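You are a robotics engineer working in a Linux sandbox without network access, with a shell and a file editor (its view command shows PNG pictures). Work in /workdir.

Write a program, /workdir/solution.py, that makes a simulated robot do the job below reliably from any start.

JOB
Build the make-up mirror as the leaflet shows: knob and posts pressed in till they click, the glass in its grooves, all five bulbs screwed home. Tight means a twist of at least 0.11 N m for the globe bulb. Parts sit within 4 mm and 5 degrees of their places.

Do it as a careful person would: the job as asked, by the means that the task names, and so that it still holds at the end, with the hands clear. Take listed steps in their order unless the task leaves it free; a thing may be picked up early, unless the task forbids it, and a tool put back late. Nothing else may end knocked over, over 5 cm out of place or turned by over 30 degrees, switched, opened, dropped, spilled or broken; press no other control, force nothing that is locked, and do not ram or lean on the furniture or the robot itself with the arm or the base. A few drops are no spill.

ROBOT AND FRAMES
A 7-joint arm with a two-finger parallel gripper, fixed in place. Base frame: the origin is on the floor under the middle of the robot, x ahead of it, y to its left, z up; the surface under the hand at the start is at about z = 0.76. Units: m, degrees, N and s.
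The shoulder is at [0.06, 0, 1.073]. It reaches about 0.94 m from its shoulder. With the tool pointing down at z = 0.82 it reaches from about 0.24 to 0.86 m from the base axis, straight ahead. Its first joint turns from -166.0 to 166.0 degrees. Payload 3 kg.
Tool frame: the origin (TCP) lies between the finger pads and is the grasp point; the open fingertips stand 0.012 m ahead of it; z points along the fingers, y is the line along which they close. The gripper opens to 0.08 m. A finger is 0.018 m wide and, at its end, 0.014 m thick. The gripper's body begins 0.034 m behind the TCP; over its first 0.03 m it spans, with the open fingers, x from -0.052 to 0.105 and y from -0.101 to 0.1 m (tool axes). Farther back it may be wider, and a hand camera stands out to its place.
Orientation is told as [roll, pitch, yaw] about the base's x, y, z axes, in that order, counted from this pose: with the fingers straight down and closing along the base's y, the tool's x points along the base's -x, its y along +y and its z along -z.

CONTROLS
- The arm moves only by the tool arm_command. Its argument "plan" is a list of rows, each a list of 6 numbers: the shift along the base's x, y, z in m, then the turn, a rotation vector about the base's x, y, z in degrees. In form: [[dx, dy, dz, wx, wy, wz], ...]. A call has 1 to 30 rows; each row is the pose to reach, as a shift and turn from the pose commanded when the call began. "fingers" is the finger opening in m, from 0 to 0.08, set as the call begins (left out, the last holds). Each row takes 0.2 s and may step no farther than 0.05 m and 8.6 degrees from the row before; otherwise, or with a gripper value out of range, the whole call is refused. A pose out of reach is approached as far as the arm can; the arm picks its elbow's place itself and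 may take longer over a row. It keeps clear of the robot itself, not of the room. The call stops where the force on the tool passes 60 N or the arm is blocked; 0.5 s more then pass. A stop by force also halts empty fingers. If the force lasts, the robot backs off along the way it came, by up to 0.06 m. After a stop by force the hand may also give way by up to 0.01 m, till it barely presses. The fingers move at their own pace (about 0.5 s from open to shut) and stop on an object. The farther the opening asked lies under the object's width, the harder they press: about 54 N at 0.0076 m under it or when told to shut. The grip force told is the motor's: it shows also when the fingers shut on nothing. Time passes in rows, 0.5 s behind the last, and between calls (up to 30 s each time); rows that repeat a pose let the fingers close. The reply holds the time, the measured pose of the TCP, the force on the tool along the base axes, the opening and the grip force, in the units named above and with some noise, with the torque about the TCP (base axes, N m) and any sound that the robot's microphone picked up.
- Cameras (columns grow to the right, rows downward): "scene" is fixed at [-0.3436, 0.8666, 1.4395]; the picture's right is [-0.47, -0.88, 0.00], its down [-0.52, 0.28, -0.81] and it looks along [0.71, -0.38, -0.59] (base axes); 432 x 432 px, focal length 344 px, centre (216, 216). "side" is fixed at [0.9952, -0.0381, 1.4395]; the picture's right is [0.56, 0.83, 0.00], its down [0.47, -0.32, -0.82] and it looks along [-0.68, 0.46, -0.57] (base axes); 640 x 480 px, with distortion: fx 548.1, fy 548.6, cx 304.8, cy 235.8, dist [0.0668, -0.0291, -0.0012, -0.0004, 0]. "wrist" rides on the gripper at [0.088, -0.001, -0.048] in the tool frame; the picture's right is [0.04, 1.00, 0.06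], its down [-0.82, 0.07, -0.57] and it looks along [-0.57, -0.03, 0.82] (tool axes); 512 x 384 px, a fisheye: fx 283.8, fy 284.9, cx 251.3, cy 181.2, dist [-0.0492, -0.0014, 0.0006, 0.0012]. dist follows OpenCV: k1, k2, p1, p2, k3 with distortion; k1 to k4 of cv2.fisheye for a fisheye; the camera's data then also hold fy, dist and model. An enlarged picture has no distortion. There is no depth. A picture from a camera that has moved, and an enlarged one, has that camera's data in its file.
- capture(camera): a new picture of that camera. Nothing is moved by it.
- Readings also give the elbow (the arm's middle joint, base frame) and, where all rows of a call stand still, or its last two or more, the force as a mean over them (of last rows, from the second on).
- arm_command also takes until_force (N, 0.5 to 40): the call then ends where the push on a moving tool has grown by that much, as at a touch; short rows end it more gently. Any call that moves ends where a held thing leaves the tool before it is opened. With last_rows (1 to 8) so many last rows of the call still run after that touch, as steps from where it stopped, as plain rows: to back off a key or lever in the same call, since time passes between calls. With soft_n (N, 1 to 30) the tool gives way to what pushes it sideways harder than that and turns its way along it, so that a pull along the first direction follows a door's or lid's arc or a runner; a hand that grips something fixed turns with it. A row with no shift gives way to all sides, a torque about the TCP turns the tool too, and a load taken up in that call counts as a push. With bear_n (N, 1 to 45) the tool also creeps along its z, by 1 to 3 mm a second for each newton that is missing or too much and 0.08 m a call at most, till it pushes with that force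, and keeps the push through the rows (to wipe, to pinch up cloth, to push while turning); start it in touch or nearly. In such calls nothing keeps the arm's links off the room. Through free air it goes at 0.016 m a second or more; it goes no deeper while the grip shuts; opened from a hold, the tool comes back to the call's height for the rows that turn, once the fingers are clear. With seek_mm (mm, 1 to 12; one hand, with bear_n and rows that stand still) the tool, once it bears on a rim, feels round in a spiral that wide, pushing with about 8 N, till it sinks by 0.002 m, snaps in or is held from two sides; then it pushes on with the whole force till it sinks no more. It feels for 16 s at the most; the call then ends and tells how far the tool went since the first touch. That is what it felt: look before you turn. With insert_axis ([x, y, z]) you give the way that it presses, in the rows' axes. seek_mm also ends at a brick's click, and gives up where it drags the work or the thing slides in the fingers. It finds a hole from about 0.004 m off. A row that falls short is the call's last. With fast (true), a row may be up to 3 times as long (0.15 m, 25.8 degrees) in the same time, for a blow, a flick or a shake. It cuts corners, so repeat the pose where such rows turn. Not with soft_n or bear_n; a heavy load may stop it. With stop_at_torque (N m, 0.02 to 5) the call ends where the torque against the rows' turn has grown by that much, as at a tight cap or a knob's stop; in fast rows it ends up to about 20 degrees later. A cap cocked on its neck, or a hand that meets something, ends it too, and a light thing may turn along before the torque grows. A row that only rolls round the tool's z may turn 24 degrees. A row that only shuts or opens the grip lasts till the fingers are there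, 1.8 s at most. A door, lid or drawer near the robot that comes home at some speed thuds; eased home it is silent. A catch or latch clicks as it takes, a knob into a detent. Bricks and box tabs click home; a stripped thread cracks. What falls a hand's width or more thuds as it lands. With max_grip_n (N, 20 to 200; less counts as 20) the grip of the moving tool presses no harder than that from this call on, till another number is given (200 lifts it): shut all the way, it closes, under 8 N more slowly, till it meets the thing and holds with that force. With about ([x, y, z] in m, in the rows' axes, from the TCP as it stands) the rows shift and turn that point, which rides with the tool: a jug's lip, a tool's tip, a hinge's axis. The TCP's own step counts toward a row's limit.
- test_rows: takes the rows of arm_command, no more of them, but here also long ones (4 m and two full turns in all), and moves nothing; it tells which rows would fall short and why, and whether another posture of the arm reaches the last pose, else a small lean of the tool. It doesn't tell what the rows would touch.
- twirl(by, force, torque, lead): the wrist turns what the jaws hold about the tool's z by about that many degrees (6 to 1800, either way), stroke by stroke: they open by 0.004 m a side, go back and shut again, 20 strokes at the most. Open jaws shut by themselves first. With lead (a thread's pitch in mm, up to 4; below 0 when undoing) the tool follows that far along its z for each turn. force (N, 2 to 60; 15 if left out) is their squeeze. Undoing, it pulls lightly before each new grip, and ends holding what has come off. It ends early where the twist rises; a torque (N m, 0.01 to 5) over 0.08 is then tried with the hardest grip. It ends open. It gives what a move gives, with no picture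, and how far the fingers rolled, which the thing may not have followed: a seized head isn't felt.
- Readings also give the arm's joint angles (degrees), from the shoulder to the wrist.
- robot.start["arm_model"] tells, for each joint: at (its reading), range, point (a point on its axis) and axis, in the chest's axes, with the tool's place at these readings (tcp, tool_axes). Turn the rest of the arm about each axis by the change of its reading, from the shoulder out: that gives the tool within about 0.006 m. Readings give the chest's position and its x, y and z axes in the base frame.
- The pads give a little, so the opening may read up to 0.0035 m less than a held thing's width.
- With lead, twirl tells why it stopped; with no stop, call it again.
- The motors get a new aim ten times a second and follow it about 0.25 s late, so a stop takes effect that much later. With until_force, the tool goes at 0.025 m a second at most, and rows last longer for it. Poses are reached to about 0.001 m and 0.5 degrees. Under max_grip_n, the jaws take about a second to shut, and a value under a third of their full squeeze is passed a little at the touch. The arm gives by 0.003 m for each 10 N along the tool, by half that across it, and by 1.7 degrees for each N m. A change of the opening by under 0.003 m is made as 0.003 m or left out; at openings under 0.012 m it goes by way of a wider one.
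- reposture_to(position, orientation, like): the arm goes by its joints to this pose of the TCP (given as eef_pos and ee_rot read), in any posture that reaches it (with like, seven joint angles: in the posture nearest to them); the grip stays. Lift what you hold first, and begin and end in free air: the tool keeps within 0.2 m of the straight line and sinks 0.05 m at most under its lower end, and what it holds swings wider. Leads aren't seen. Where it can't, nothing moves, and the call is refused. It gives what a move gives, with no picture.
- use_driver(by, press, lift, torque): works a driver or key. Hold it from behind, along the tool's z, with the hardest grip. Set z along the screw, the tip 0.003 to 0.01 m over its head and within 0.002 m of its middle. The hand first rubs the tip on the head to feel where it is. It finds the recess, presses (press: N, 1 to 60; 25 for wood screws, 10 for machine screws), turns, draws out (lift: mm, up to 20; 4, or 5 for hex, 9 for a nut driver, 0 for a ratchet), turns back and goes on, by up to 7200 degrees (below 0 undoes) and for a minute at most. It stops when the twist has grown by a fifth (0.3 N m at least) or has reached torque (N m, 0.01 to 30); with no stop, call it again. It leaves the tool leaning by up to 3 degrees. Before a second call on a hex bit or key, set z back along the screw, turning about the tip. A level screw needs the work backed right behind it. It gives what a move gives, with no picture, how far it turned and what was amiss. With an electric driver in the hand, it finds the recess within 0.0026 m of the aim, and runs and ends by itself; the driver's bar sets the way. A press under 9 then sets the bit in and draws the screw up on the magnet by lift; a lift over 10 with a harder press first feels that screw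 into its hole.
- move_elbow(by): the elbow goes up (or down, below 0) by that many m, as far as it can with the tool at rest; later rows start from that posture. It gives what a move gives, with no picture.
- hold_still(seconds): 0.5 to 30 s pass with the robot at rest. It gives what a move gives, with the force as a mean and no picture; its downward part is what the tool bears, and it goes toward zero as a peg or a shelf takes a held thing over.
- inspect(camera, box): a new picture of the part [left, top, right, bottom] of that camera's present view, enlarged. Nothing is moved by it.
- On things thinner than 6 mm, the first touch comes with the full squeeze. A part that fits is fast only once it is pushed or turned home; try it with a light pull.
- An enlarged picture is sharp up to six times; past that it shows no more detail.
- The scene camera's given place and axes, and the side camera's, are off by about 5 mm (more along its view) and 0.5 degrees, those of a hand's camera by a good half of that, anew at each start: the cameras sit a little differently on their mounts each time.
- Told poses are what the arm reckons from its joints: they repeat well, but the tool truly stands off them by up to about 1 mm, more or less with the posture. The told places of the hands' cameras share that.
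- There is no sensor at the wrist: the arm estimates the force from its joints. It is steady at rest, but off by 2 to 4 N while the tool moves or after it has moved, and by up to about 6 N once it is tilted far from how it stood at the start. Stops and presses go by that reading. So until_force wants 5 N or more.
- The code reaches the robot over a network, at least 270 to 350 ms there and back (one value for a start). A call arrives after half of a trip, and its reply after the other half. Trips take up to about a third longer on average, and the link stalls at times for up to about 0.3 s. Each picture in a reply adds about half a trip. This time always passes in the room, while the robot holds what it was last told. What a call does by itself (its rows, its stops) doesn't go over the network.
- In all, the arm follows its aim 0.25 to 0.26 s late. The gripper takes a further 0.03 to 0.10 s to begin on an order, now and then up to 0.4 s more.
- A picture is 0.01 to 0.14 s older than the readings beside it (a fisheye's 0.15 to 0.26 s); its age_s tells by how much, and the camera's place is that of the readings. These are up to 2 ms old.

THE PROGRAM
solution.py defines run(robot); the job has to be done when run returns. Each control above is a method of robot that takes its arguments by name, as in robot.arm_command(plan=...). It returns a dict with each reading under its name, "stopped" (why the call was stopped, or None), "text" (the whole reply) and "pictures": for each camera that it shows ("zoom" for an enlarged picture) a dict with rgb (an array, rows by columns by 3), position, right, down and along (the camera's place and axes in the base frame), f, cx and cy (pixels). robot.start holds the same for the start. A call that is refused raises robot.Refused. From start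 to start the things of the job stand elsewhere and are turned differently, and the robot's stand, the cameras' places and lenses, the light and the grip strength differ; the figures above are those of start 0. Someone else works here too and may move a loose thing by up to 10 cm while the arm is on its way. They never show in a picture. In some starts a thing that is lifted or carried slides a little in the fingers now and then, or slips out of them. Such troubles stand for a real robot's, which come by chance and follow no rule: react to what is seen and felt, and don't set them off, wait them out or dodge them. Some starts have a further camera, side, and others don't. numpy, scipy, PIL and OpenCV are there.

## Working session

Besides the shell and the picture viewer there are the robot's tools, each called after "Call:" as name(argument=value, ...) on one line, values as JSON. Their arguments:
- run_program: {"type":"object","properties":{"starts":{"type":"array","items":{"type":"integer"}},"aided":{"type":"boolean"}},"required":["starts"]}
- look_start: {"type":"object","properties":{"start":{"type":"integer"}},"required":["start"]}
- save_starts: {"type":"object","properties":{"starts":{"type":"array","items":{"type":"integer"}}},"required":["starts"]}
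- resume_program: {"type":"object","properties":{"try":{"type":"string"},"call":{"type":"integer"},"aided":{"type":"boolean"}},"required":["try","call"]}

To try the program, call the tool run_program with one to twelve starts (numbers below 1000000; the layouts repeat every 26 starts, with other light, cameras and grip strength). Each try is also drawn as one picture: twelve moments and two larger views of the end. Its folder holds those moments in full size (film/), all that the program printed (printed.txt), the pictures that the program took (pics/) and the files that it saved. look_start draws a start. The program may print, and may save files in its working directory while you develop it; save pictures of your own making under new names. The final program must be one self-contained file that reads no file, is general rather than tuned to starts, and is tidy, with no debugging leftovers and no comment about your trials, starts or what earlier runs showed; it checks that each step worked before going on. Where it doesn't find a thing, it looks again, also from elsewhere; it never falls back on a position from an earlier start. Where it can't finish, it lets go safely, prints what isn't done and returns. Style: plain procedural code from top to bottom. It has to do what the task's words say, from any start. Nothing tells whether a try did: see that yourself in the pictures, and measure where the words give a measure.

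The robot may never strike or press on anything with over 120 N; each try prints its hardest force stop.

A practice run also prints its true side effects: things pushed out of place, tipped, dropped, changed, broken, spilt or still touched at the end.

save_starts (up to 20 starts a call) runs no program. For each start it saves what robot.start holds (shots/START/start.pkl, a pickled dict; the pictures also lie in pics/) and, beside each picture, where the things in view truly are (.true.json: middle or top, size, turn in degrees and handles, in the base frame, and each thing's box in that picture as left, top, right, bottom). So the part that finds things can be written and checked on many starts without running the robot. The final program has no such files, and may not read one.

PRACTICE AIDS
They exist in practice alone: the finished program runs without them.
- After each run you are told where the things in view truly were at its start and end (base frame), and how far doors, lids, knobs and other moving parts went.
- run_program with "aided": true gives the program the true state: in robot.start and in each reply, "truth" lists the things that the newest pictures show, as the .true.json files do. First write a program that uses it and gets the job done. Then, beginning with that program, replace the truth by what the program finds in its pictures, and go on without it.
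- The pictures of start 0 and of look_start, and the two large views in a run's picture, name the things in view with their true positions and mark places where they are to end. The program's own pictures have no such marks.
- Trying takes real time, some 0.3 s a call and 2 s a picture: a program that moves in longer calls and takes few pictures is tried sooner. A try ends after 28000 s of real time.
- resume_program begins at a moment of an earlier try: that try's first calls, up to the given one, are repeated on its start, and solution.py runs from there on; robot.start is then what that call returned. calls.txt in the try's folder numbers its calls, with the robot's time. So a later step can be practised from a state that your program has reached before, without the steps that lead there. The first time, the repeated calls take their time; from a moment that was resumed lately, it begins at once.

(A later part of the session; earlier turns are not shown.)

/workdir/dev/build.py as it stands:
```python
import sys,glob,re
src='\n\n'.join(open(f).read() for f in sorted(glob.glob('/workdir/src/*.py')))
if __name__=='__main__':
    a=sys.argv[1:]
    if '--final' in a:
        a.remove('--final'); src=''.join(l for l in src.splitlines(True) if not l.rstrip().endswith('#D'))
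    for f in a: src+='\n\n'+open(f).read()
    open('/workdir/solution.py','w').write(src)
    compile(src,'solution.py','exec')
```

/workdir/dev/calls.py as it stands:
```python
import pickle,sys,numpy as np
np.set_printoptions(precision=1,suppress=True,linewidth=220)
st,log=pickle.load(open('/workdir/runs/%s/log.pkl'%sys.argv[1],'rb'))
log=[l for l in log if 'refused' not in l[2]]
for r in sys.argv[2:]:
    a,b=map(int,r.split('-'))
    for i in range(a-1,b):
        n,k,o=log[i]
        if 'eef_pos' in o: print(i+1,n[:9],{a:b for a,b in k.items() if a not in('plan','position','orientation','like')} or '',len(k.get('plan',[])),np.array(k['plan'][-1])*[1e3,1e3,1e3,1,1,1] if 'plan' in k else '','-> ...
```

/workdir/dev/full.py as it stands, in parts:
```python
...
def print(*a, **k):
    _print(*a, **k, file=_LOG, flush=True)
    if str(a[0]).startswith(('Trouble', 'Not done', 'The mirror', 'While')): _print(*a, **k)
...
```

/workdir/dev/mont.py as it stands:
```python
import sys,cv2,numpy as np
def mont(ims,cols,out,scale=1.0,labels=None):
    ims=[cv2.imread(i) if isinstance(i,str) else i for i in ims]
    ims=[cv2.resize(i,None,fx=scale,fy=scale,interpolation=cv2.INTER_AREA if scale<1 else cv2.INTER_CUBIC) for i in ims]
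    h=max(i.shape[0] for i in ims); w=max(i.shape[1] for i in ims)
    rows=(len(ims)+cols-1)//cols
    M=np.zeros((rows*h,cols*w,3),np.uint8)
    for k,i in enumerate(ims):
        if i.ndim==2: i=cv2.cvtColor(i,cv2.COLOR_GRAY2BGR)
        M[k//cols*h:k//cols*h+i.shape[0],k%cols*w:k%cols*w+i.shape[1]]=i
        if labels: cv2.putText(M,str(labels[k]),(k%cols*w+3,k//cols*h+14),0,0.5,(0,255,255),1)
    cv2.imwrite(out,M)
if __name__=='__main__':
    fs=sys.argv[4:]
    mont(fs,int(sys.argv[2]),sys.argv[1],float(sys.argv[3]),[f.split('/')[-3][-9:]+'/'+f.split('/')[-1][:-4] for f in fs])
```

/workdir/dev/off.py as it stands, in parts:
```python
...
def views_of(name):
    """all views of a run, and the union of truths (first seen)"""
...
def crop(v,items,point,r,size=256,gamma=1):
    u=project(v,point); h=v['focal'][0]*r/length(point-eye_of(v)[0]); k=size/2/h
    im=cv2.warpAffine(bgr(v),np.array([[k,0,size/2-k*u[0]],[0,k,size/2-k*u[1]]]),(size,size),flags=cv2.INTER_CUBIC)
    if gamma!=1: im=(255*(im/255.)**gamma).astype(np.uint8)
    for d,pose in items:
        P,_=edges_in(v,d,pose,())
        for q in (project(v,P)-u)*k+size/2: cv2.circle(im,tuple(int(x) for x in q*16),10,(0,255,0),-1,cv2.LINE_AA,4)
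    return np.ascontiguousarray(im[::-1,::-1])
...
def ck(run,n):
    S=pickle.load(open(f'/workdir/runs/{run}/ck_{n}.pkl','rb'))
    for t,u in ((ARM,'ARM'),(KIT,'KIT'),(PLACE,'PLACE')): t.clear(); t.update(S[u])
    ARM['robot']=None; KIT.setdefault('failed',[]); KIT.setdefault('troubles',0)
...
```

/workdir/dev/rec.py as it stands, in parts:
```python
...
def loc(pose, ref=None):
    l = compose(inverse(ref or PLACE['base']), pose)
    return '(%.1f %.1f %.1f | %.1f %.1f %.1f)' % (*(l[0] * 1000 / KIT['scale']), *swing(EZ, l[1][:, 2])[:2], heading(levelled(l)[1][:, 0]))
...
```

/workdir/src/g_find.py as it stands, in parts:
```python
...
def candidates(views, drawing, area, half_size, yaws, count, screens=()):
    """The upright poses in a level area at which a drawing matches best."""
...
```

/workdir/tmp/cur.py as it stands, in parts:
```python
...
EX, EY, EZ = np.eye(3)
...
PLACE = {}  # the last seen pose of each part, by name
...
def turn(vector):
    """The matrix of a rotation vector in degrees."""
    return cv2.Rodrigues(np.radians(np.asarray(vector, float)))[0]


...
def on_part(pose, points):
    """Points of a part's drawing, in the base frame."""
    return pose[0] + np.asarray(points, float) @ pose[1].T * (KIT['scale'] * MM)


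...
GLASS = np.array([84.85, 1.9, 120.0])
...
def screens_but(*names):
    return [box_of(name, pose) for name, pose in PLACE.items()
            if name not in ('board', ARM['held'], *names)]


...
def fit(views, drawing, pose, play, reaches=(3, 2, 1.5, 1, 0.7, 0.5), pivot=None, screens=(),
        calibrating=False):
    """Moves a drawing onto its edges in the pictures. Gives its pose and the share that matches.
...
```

View /workdir/runs/047_start799517/film.png

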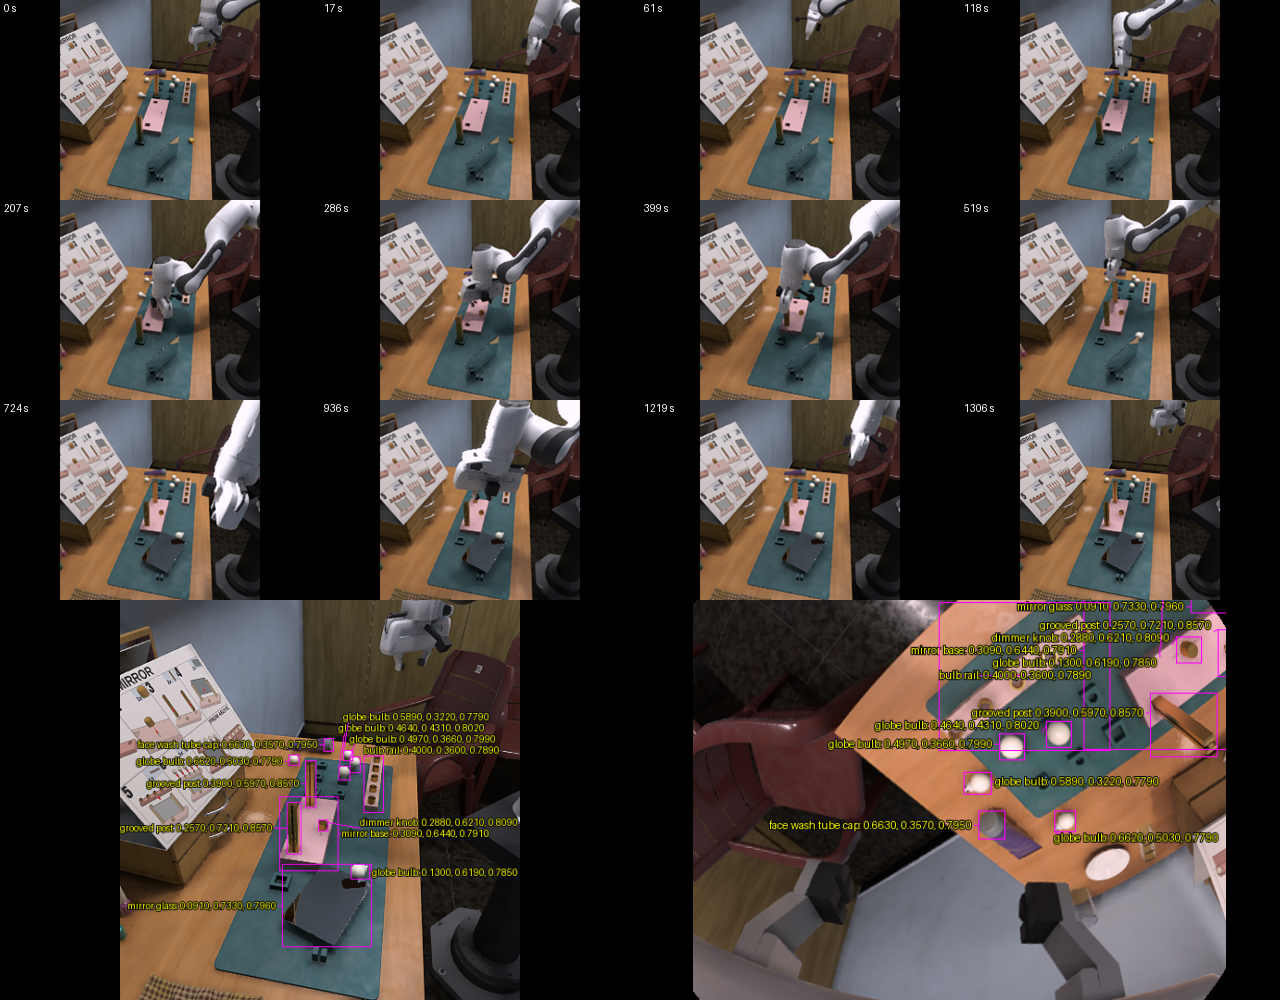

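```bash
cd /workdir; python dev/calls.py 047_start799517 234-242 | cut -c1-260; python dev/calls.py 047_start88618 198-202 | cut -c1-260; python dev/calls.py 034_start39 275-279 | cut -c1-260; python dev/calls.py 035_start24 163-167 | cut -c1-260; cat src/c_cam.py | sed -n '/^def hand_blocks/,/^def in_sight/p'; sed -n '/^def wake/,$p' src/c_cam.py
```

```text
234 arm_comma {'until_force': 6} 4 [  0.3  -0.  -14.9   0.    0.    0.1] -> [ 39.4 766.3 905.7] [-0.1, 0.1, 103.8] F [0.3, -0.3, 2.4] J [ 95  51  -5  65   4  64 -14]   
235 arm_comma {'until_force': 6} 7 [  0.1  -0.1 -25.    0.    0.    0. ] -> [ 39.4 766.1 881.4] [-0.1, 0.1, 103.8] F [-0.8, -1.4, 1.8] J [ 94  53  -4  66   4  62 -14]   
236 arm_comma {'fingers': 0.0, 'max_grip_n': 200} 1 [0. 0. 0. 0. 0. 0.] -> [ 39.4 766.  881.3] [0.0, 0.1, 103.8] F [-0.8, -1.2, 1.7] J [ 94  53  -4  66   4  62 -14]   
237 arm_comma {'until_force': 8} 18 [ 0.  0. 26.  0.  0.  0.] -> [ 39.8 765.6 907.2] [-0.1, 0.1, 103.8] F [-0.2, -0.4, -1.0] J [ 94  51  -4  65   4  64 -14]   
238 arm_comma  3 [ 0.  0. 64.  0.  0.  0.] -> [ 39.6 765.8 970.5] [0.0, 0.2, 103.8] F [-0.1, -1.3, -2.2] J [ 95  48  -6  62   5  71 -14]   
239 arm_comma  12 [ 204.4 -221.8   78.8   -0.     0.    32.7] -> [107.2 692.6 996.3] [-0.2, 0.0, 114.7] F [-0.4, -1.6, 1.5] J [ 90  30  -5  88   3  62 -30] thud stopped in row 5: the held thing left the tool; the commanded pose is  
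240 hold_stil {'seconds': 1} 0  -> [107.  692.7 996.3] [-0.2, 0.1, 114.7] F [-0.2, -1.6, 1.4] J [ 90  30  -5  88   3  62 -30]   
241 arm_comma {'fingers': 0.008, 'max_grip_n': 200} 1 [0. 0. 0. 0. 0. 0.] -> [107.1 692.7 996.3] [-0.2, 0.1, 114.7] F [0.0, -1.6, 1.3] J [ 90  30  -5  88   3  62 -30]   
242 arm_comma  20 [ 340.4 -470.8   79.5    9.3   -1.9  -60.6] -> [ 447.2  221.5 1076.1] [-0.9, -9.1, 54.2] F [-1.1, -0.8, 0.3] J [ 62 -26 -31 143 -14  51 -14]   
198 arm_comma {'until_force': 6} 7 [ -0.1   0.  -25.1   0.    0.    0. ] -> [265.1 630.5 894.4] [0.4, -0.3, 134.5] F [-0.2, -0.2, 0.2] J [ 75  32  -3 101   3  48 -64]   
199 arm_comma {'fingers': 0.0, 'max_grip_n': 200} 1 [0. 0. 0. 0. 0. 0.] -> [264.9 630.8 894.8] [0.4, -0.3, 134.5] F [1.2, 0.1, 0.7] J [ 75  32  -3 101   3  48 -64]   
200 arm_comma {'until_force': 8} 18 [ 0.3 -0.  26.   0.   0.   0. ] -> [265.3 630.8 921.2] [0.4, -0.3, 134.5] F [0.1, 0.9, 0.7] J [ 74  29  -3 100   2  51 -64]   
201 arm_comma  6 [  0.    0.  155.1   0.    0.    0. ] -> [265.5 630.7 924.1] [0.4, -0.3, 134.5] F [0.0, 1.1, 0.3] J [ 74  29  -3 100   2  51 -64]  stopped in row 1: the held thing left the tool; the commanded pose is  
202 hold_stil {'seconds': 1} 0  -> [265.5 630.7 924. ] [0.4, -0.3, 134.5] F [-0.1, 1.1, 0.2] J [ 74  29  -3 100   2  51 -64]   
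277 arm_comma  1 [ 0.   0.  22.9  0.   0.   0. ] -> [319.4 528.9 968.8] [-0.7, -0.1, 45.3] F [0.7, 1.4, -2.0] J [ 66  14  -2 117   0  50  19]   
278 arm_comma  3 [-21.4  60.4   0.1   0.1   0.1   0.1] -> [319.9 530.1 969.1] [-0.7, -0.2, 45.3] F [0.2, 1.0, -1.3] J [ 66  14  -2 116   0  50  19]  stopped in row 1: the held thing left the tool; the commanded pose is  
279 hold_stil {'seconds': 1} 0  -> [319.8 530.1 969. ] [-0.7, -0.2, 45.3] F [-0.1, 1.3, -2.0] J [ 66  14  -2 116   0  50  19]   
163 arm_comma {'until_force': 6} 7 [  0.1   0.1 -25.1   0.1  -0.   -0. ] -> [461.4 443.1 914.6] [0.1, -0.1, 37.5] F [0.4, -0.3, 0.1] J [ 50  20  -2 116   1  44  10]   
164 arm_comma {'fingers': 0.0, 'max_grip_n': 200} 1 [0. 0. 0. 0. 0. 0.] -> [461.4 443.1 914.9] [0.1, -0.1, 37.5] F [0.5, -0.3, 0.4] J [ 50  20  -2 116   1  44  10]   
165 arm_comma {'until_force': 8} 18 [ 0.  0. 26.  0.  0.  0.] -> [462.1 443.2 941.5] [0.1, -0.1, 37.5] F [0.5, 1.2, -1.0] J [ 50  17  -2 116   1  47  10]   
166 arm_comma  2 [-38.8  -4.5  11.1  -0.4   0.1   5.8] -> [457.  442.3 943.1] [0.1, -0.2, 38.0] F [0.7, 1.9, 1.2] J [ 50  17  -2 117   1  47  10]  stopped in row 1: the held thing left the tool; the commanded pose is  
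167 hold_stil {'seconds': 1} 0  -> [457.  442.3 943.1] [0.1, -0.1, 38.0] F [0.6, 1.8, -0.3] J [ 50  17  -2 117   1  47  10]   
def hand_blocks(width):
    """The fingers and the hand as boxes in the tool frame: middle and half sizes in mm."""
    half = width / MM / 2
    blocks = [box for side in (-1, 1) for box in (
        ([0, side * (half + 7.2), 2.5], [9.2, 7.2, 9.2]),
        ([0, side * (half + 14.5), -10], [10, 5, 4]),
        ([0, side * (half + 19), -24], [10.5, 6.5, 10]))]
    blocks += [([0, 0, -46], [23, 101, 12]), ([0, 0, -82], [31, 103, 24]),
               ([-41, 0, -64], [12, 18, 19]), ([0, -68, -122], [29, 27, 18]),
               ([56, 0, -80], [26, 8, 14]), (ARM['camera'][0] / MM + [3, 0, -7], [10, 18, 8]),
               (ARM['camera'][0] / MM + [7, 0, -19], [19, 18, 12])]
    return np.array(blocks, float)


def hand_screens(tool, laden=True):
    """The boxes that ride on the hand and hide things from its camera."""
    screens = [(tool[0] + tool[1] @ middle, tool[1], half + 0.5 * MM)
               for middle, half in hand_blocks(ARM['width'])[:7] * MM]
    if laden and ARM['held']:
        part = compose(tool, ARM['grip'])
        screens.append(box_of(ARM['held'], part))
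        if ARM['held'] == 'rail':
            screens += [(middle, part[1], np.full(3, 10 * MM))
                        for middle in on_part(part, SOCKETS - 10 * EZ)]
    return screens


def make_view(picture, on_hand=True):
    """A picture with its camera's data, and the boxes that hide things in it."""
    left, _, right = np.linalg.svd(np.array([picture[k] for k in ('right', 'down', 'along')]).T)
    return {'rgb': picture['rgb'], 'tone': np.sqrt(picture['rgb'].astype(np.float32) + 8),
            'told': (np.array(picture['position']), left @ right), 'on_hand': on_hand,
            'focal': np.array([picture['f'], picture.get('fy', picture['f'])]),
            'centre': np.array([picture['cx'], picture['cy']]) - 0.5,
            'model': picture.get('model'), 'dist': picture.get('dist'),
            'screens': hand_screens(ARM['pose']) if on_hand else []}


def view_from(tool):
    """The hand camera's data as they would be at a pose of the tool."""
    return dict(ARM['lens'], told=compose(tool, ARM['camera']), screens=hand_screens(tool))


def eye_of(view):
    """The camera's pose, with the error of the hand camera's mount taken out."""
    mount = ARM['mount'] * view['on_hand']
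    return compose(view['told'], (mount[:3] * MM, turn(mount[3:])))


def lens_gain(view, square):
    terms = {'fisheye': 4, 'radial': 2}.get(view['model'], 0)
    return 1 + sum(view['dist'][k] * square ** (k + 1) for k in range(terms))


def project(view, points):
    """The pixels at which points show."""
    eye, axes = eye_of(view)
    local = (points - eye) @ axes
    off_axis = np.hypot(local[..., 0], local[..., 1]) + 1e-12
    if view['model'] == 'fisheye':
        spread = np.arctan2(off_axis, local[..., 2])
    else:
        widest = 1.6 if view['model'] else 1e3
        spread = np.minimum(off_axis / np.maximum(local[..., 2], 1e-6), widest)
    gain = spread * lens_gain(view, spread ** 2) / off_axis
    return local[..., :2] * gain[..., None] * view['focal'] + view['centre']


def in_picture(view, pixels, border=3):
    size = np.array(view['rgb'].shape[1::-1])
    return np.all((pixels >= border) & (pixels < size - 1 - border), -1)


def sample(image, pixels, blend=cv2.INTER_LINEAR):
    return cv2.remap(image, pixels.astype(np.float32), None, blend, borderMode=cv2.BORDER_REPLICATE)


def in_sight(view, points, screens=()):
def wake(robot):
    """Takes in the robot's state at the start."""
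    start = robot.start
    for table in (ARM, KIT, PLACE):
        table.clear()
    model = {key: np.array(value, float) for key, value in start['arm_model'].items()}
    chest = np.array(start['chest position'])
    ARM.update(robot=robot, model=model, chest=chest, shoulder=chest + model['point'][0],
               mount=np.zeros(6), heard='', held=None)
    KIT.update(scale=1.0,                     # the kit's size against the drawings
               measured=False,                # whether that size and the camera's mount are known
               room=np.zeros((0, 3)),         # points on the things round the board
               surveys=0, surveyed=False,     # looks over the table, and whether the last one holds
               missing=[],                    # the parts that it did not show
               fitted={'base': np.zeros(3)},  # the parts in their seats, with the seats
               screwed=set(), fast={'base'},  # the seated bulbs, and the parts that are home
               clipped=False,                 # whether the glass was put into its clips
               troubles=0, failed=[])         # setbacks with the present part; grasps to avoid
    note(start)
    picture = start['pictures']['wrist']
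    axes = np.array([picture[key] for key in ('right', 'down', 'along')]).T
    ARM['camera'] = compose(inverse(ARM['pose']), (np.array(picture['position']), axes))
    ARM['lens'] = make_view(picture)
```

```bash
cd /workdir
grep "==" runs/047_start799517/dev.txt | tail -16; cat > tmp/fg.py <<'E'
exec(open('/workdir/dev/off.py').read())
run='047_start799517'
V,T=views_of(run)
import re
ns=[int(x) for x in re.findall(r'== survey: call (\d+)',open('/workdir/runs/'+run+'/dev.txt').read())][1:]
ims=[]
for n in ns[:2]:
    ck(run,n)
    W=[v for v in V if v['rgb'].shape[:2]==(384,512) and v['call']<=n][-17:]
    views=W[0:12:3]+W[12:]
    screens,finds=screens_but(),[]
    t=time.time()
    lying=GLASS[2]/2*EY, turn(90*EX)
    drawing = functools.partial(moved_edges, glass_edges, lying)
    for height in (2,16):
        area = on_part(PLACE['board'], [50, 30, height]), PLACE['board'][1]
        for pose in candidates(views, drawing, area, (0.6, 0.33), range(0,180,2), 12, screens):
          for tip in ((0,0),(10,0),(-10,0),(0,8),(0,-8)) if height>2 else [(0,0)]:
            g=pose[0],pose[1]@turn([*tip,0])
            p, match = fit(views, drawing, g, [5, 5, 8, 6, 6, 3], (8,6,5, 4, 3, 2, 1.5), pivot=g, screens=screens)
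            finds.append((p,match,height,tip))
    finds.sort(key=lambda f:-f[1])
    print(n,time.time()-t)
    for p,m,h,tip in finds[:8]: print(loc(p,PLACE['board']),'%.2f'%m,h,tip,p[0]*1000)
    p=finds[0][0]
    ims.append(np.hstack([crop(v,[(drawing,p)],p[0],0.15,400) for v in (views[2],views[3],views[4],views[5])]))
cv2.imwrite('/workdir/tmp/m.jpg',np.vstack(ims))
E
python tmp/fg.py
```

```text
== glass held: call 237, t 577, real 2023
== TROUBLE: call 239, t 581, real 2030
== TROUBLE: call 288, t 654, real 2267
g0.26 r0.66 /0.54 b0.81 b0.78 b0.77 b0.69 b0.66 /0.37 == survey: call 335, t 754, real 2500
== TROUBLE: call 335, t 754, real 2564
g0.25 r0.64 /0.52 b0.79 b0.78 b0.77 b0.70 b0.67 /0.35 == survey: call 381, t 854, real 2817
== TROUBLE: call 381, t 854, real 2877
g0.24 r0.63 /0.50 b0.81 b0.79 b0.77 b0.68 b0.65 /0.40 == survey: call 429, t 956, real 3070
== TROUBLE: call 429, t 956, real 3177
g0.24 r0.64 /0.53 b0.78 b0.78 b0.77 b0.67 b0.64 /0.36 == survey: call 478, t 1058, real 3343
== TROUBLE: call 478, t 1058, real 3376
g0.26 r0.65 /0.53 b0.80 b0.79 b0.77 b0.70 b0.67 /0.39 == survey: call 524, t 1158, real 3509
== TROUBLE: call 524, t 1158, real 3534
g0.24 r0.65 /0.52 b0.80 b0.79 b0.78 b0.69 b0.63 /0.34 == survey: call 573, t 1262, real 3675
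== TROUBLE: call 573, t 1262, real 3700
== end: call 578, t 1306, real 3722
335 17.933756113052368
(327.8 66.4 -1.1 | -2.1 -0.4 89.8) 0.54 2 (0, 0) [563.5  430.73 770.01]
(327.7 10.9 1.1 | 0.1 0.4 90.0) 0.51 2 (0, 0) [525.08 389.81 772.19]
(303.1 91.4 -4.5 | 1.2 -0.8 180.0) 0.45 2 (0, 0) [562.51 466.29 766.59]
(472.5 -144.2 -5.4 | 1.0 -1.1 90.7) 0.45 2 (0, 0) [524.75 174.98 765.67]
(-302.3 91.0 -3.0 | 0.4 0.6 -179.9) 0.44 2 (0, 0) [114.8  884.9  768.09]
(-302.3 91.0 -3.0 | 0.4 0.6 -179.9) 0.44 2 (0, 0) [114.84 884.86 768.13]
(-447.4 -42.3 -0.9 | -2.2 -0.6 90.7) 0.41 2 (0, 0) [-84.69 886.67 770.25]
(282.1 209.3 13.3 | 15.1 -0.4 0.1) 0.41 16 (10, 0) [628.62 567.93 784.56]
381 19.18262243270874
(-217.5 -34.3 24.0 | 0.5 -0.2 160.6) 0.65 16 (0, -8) [ 90.95 733.53 795.42]
(-217.5 -34.3 24.0 | 0.5 -0.2 160.6) 0.65 16 (0, 0) [ 90.94 733.55 795.44]
(-217.5 -34.3 24.0 | 0.5 -0.2 160.6) 0.65 16 (10, 0) [ 90.94 733.55 795.44]
(-217.5 -34.3 24.0 | 0.5 -0.2 160.6) 0.65 16 (-10, 0) [ 90.94 733.55 795.45]
(-217.5 -34.3 24.0 | 0.5 -0.2 160.6) 0.65 16 (-10, 0) [ 90.95 733.56 795.45]
(-217.5 -34.3 24.0 | 0.5 -0.2 160.6) 0.65 16 (0, 8) [ 90.95 733.56 795.44]
(-217.5 -34.3 24.0 | 0.5 -0.2 160.6) 0.65 16 (0, 8) [ 90.94 733.56 795.44]
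(-217.5 -34.1 23.8 | 0.6 -0.4 160.4) 0.62 16 (0, 0) [ 91.07 733.74 795.23]
```

View /workdir/tmp/m.jpg

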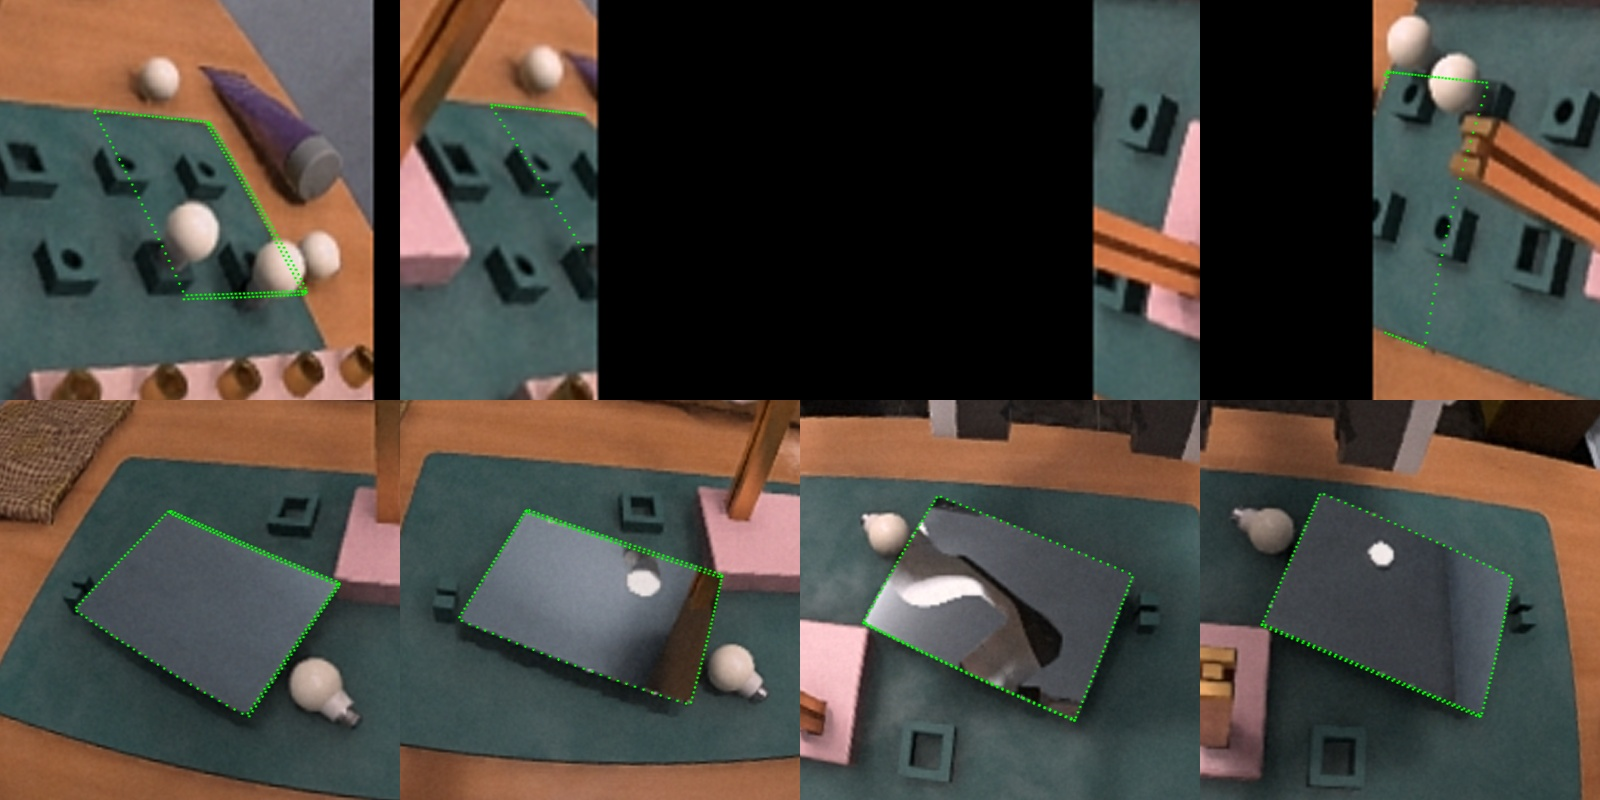

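```bash
cd /workdir && ls && wc -l src/*.py
```

```text
bak
dev
pics
runs
shots
solution.py
src
start0
tmp
  102 src/a_head.py
  130 src/b_arm.py
  128 src/c_cam.py
  270 src/d_parts.py
   92 src/e_fit.py
  145 src/f_move.py
  355 src/g_find.py
  406 src/h_hand.py
  167 src/i_room.py
  154 src/j_steps.py
   99 src/k_run.py
 2048 total
```

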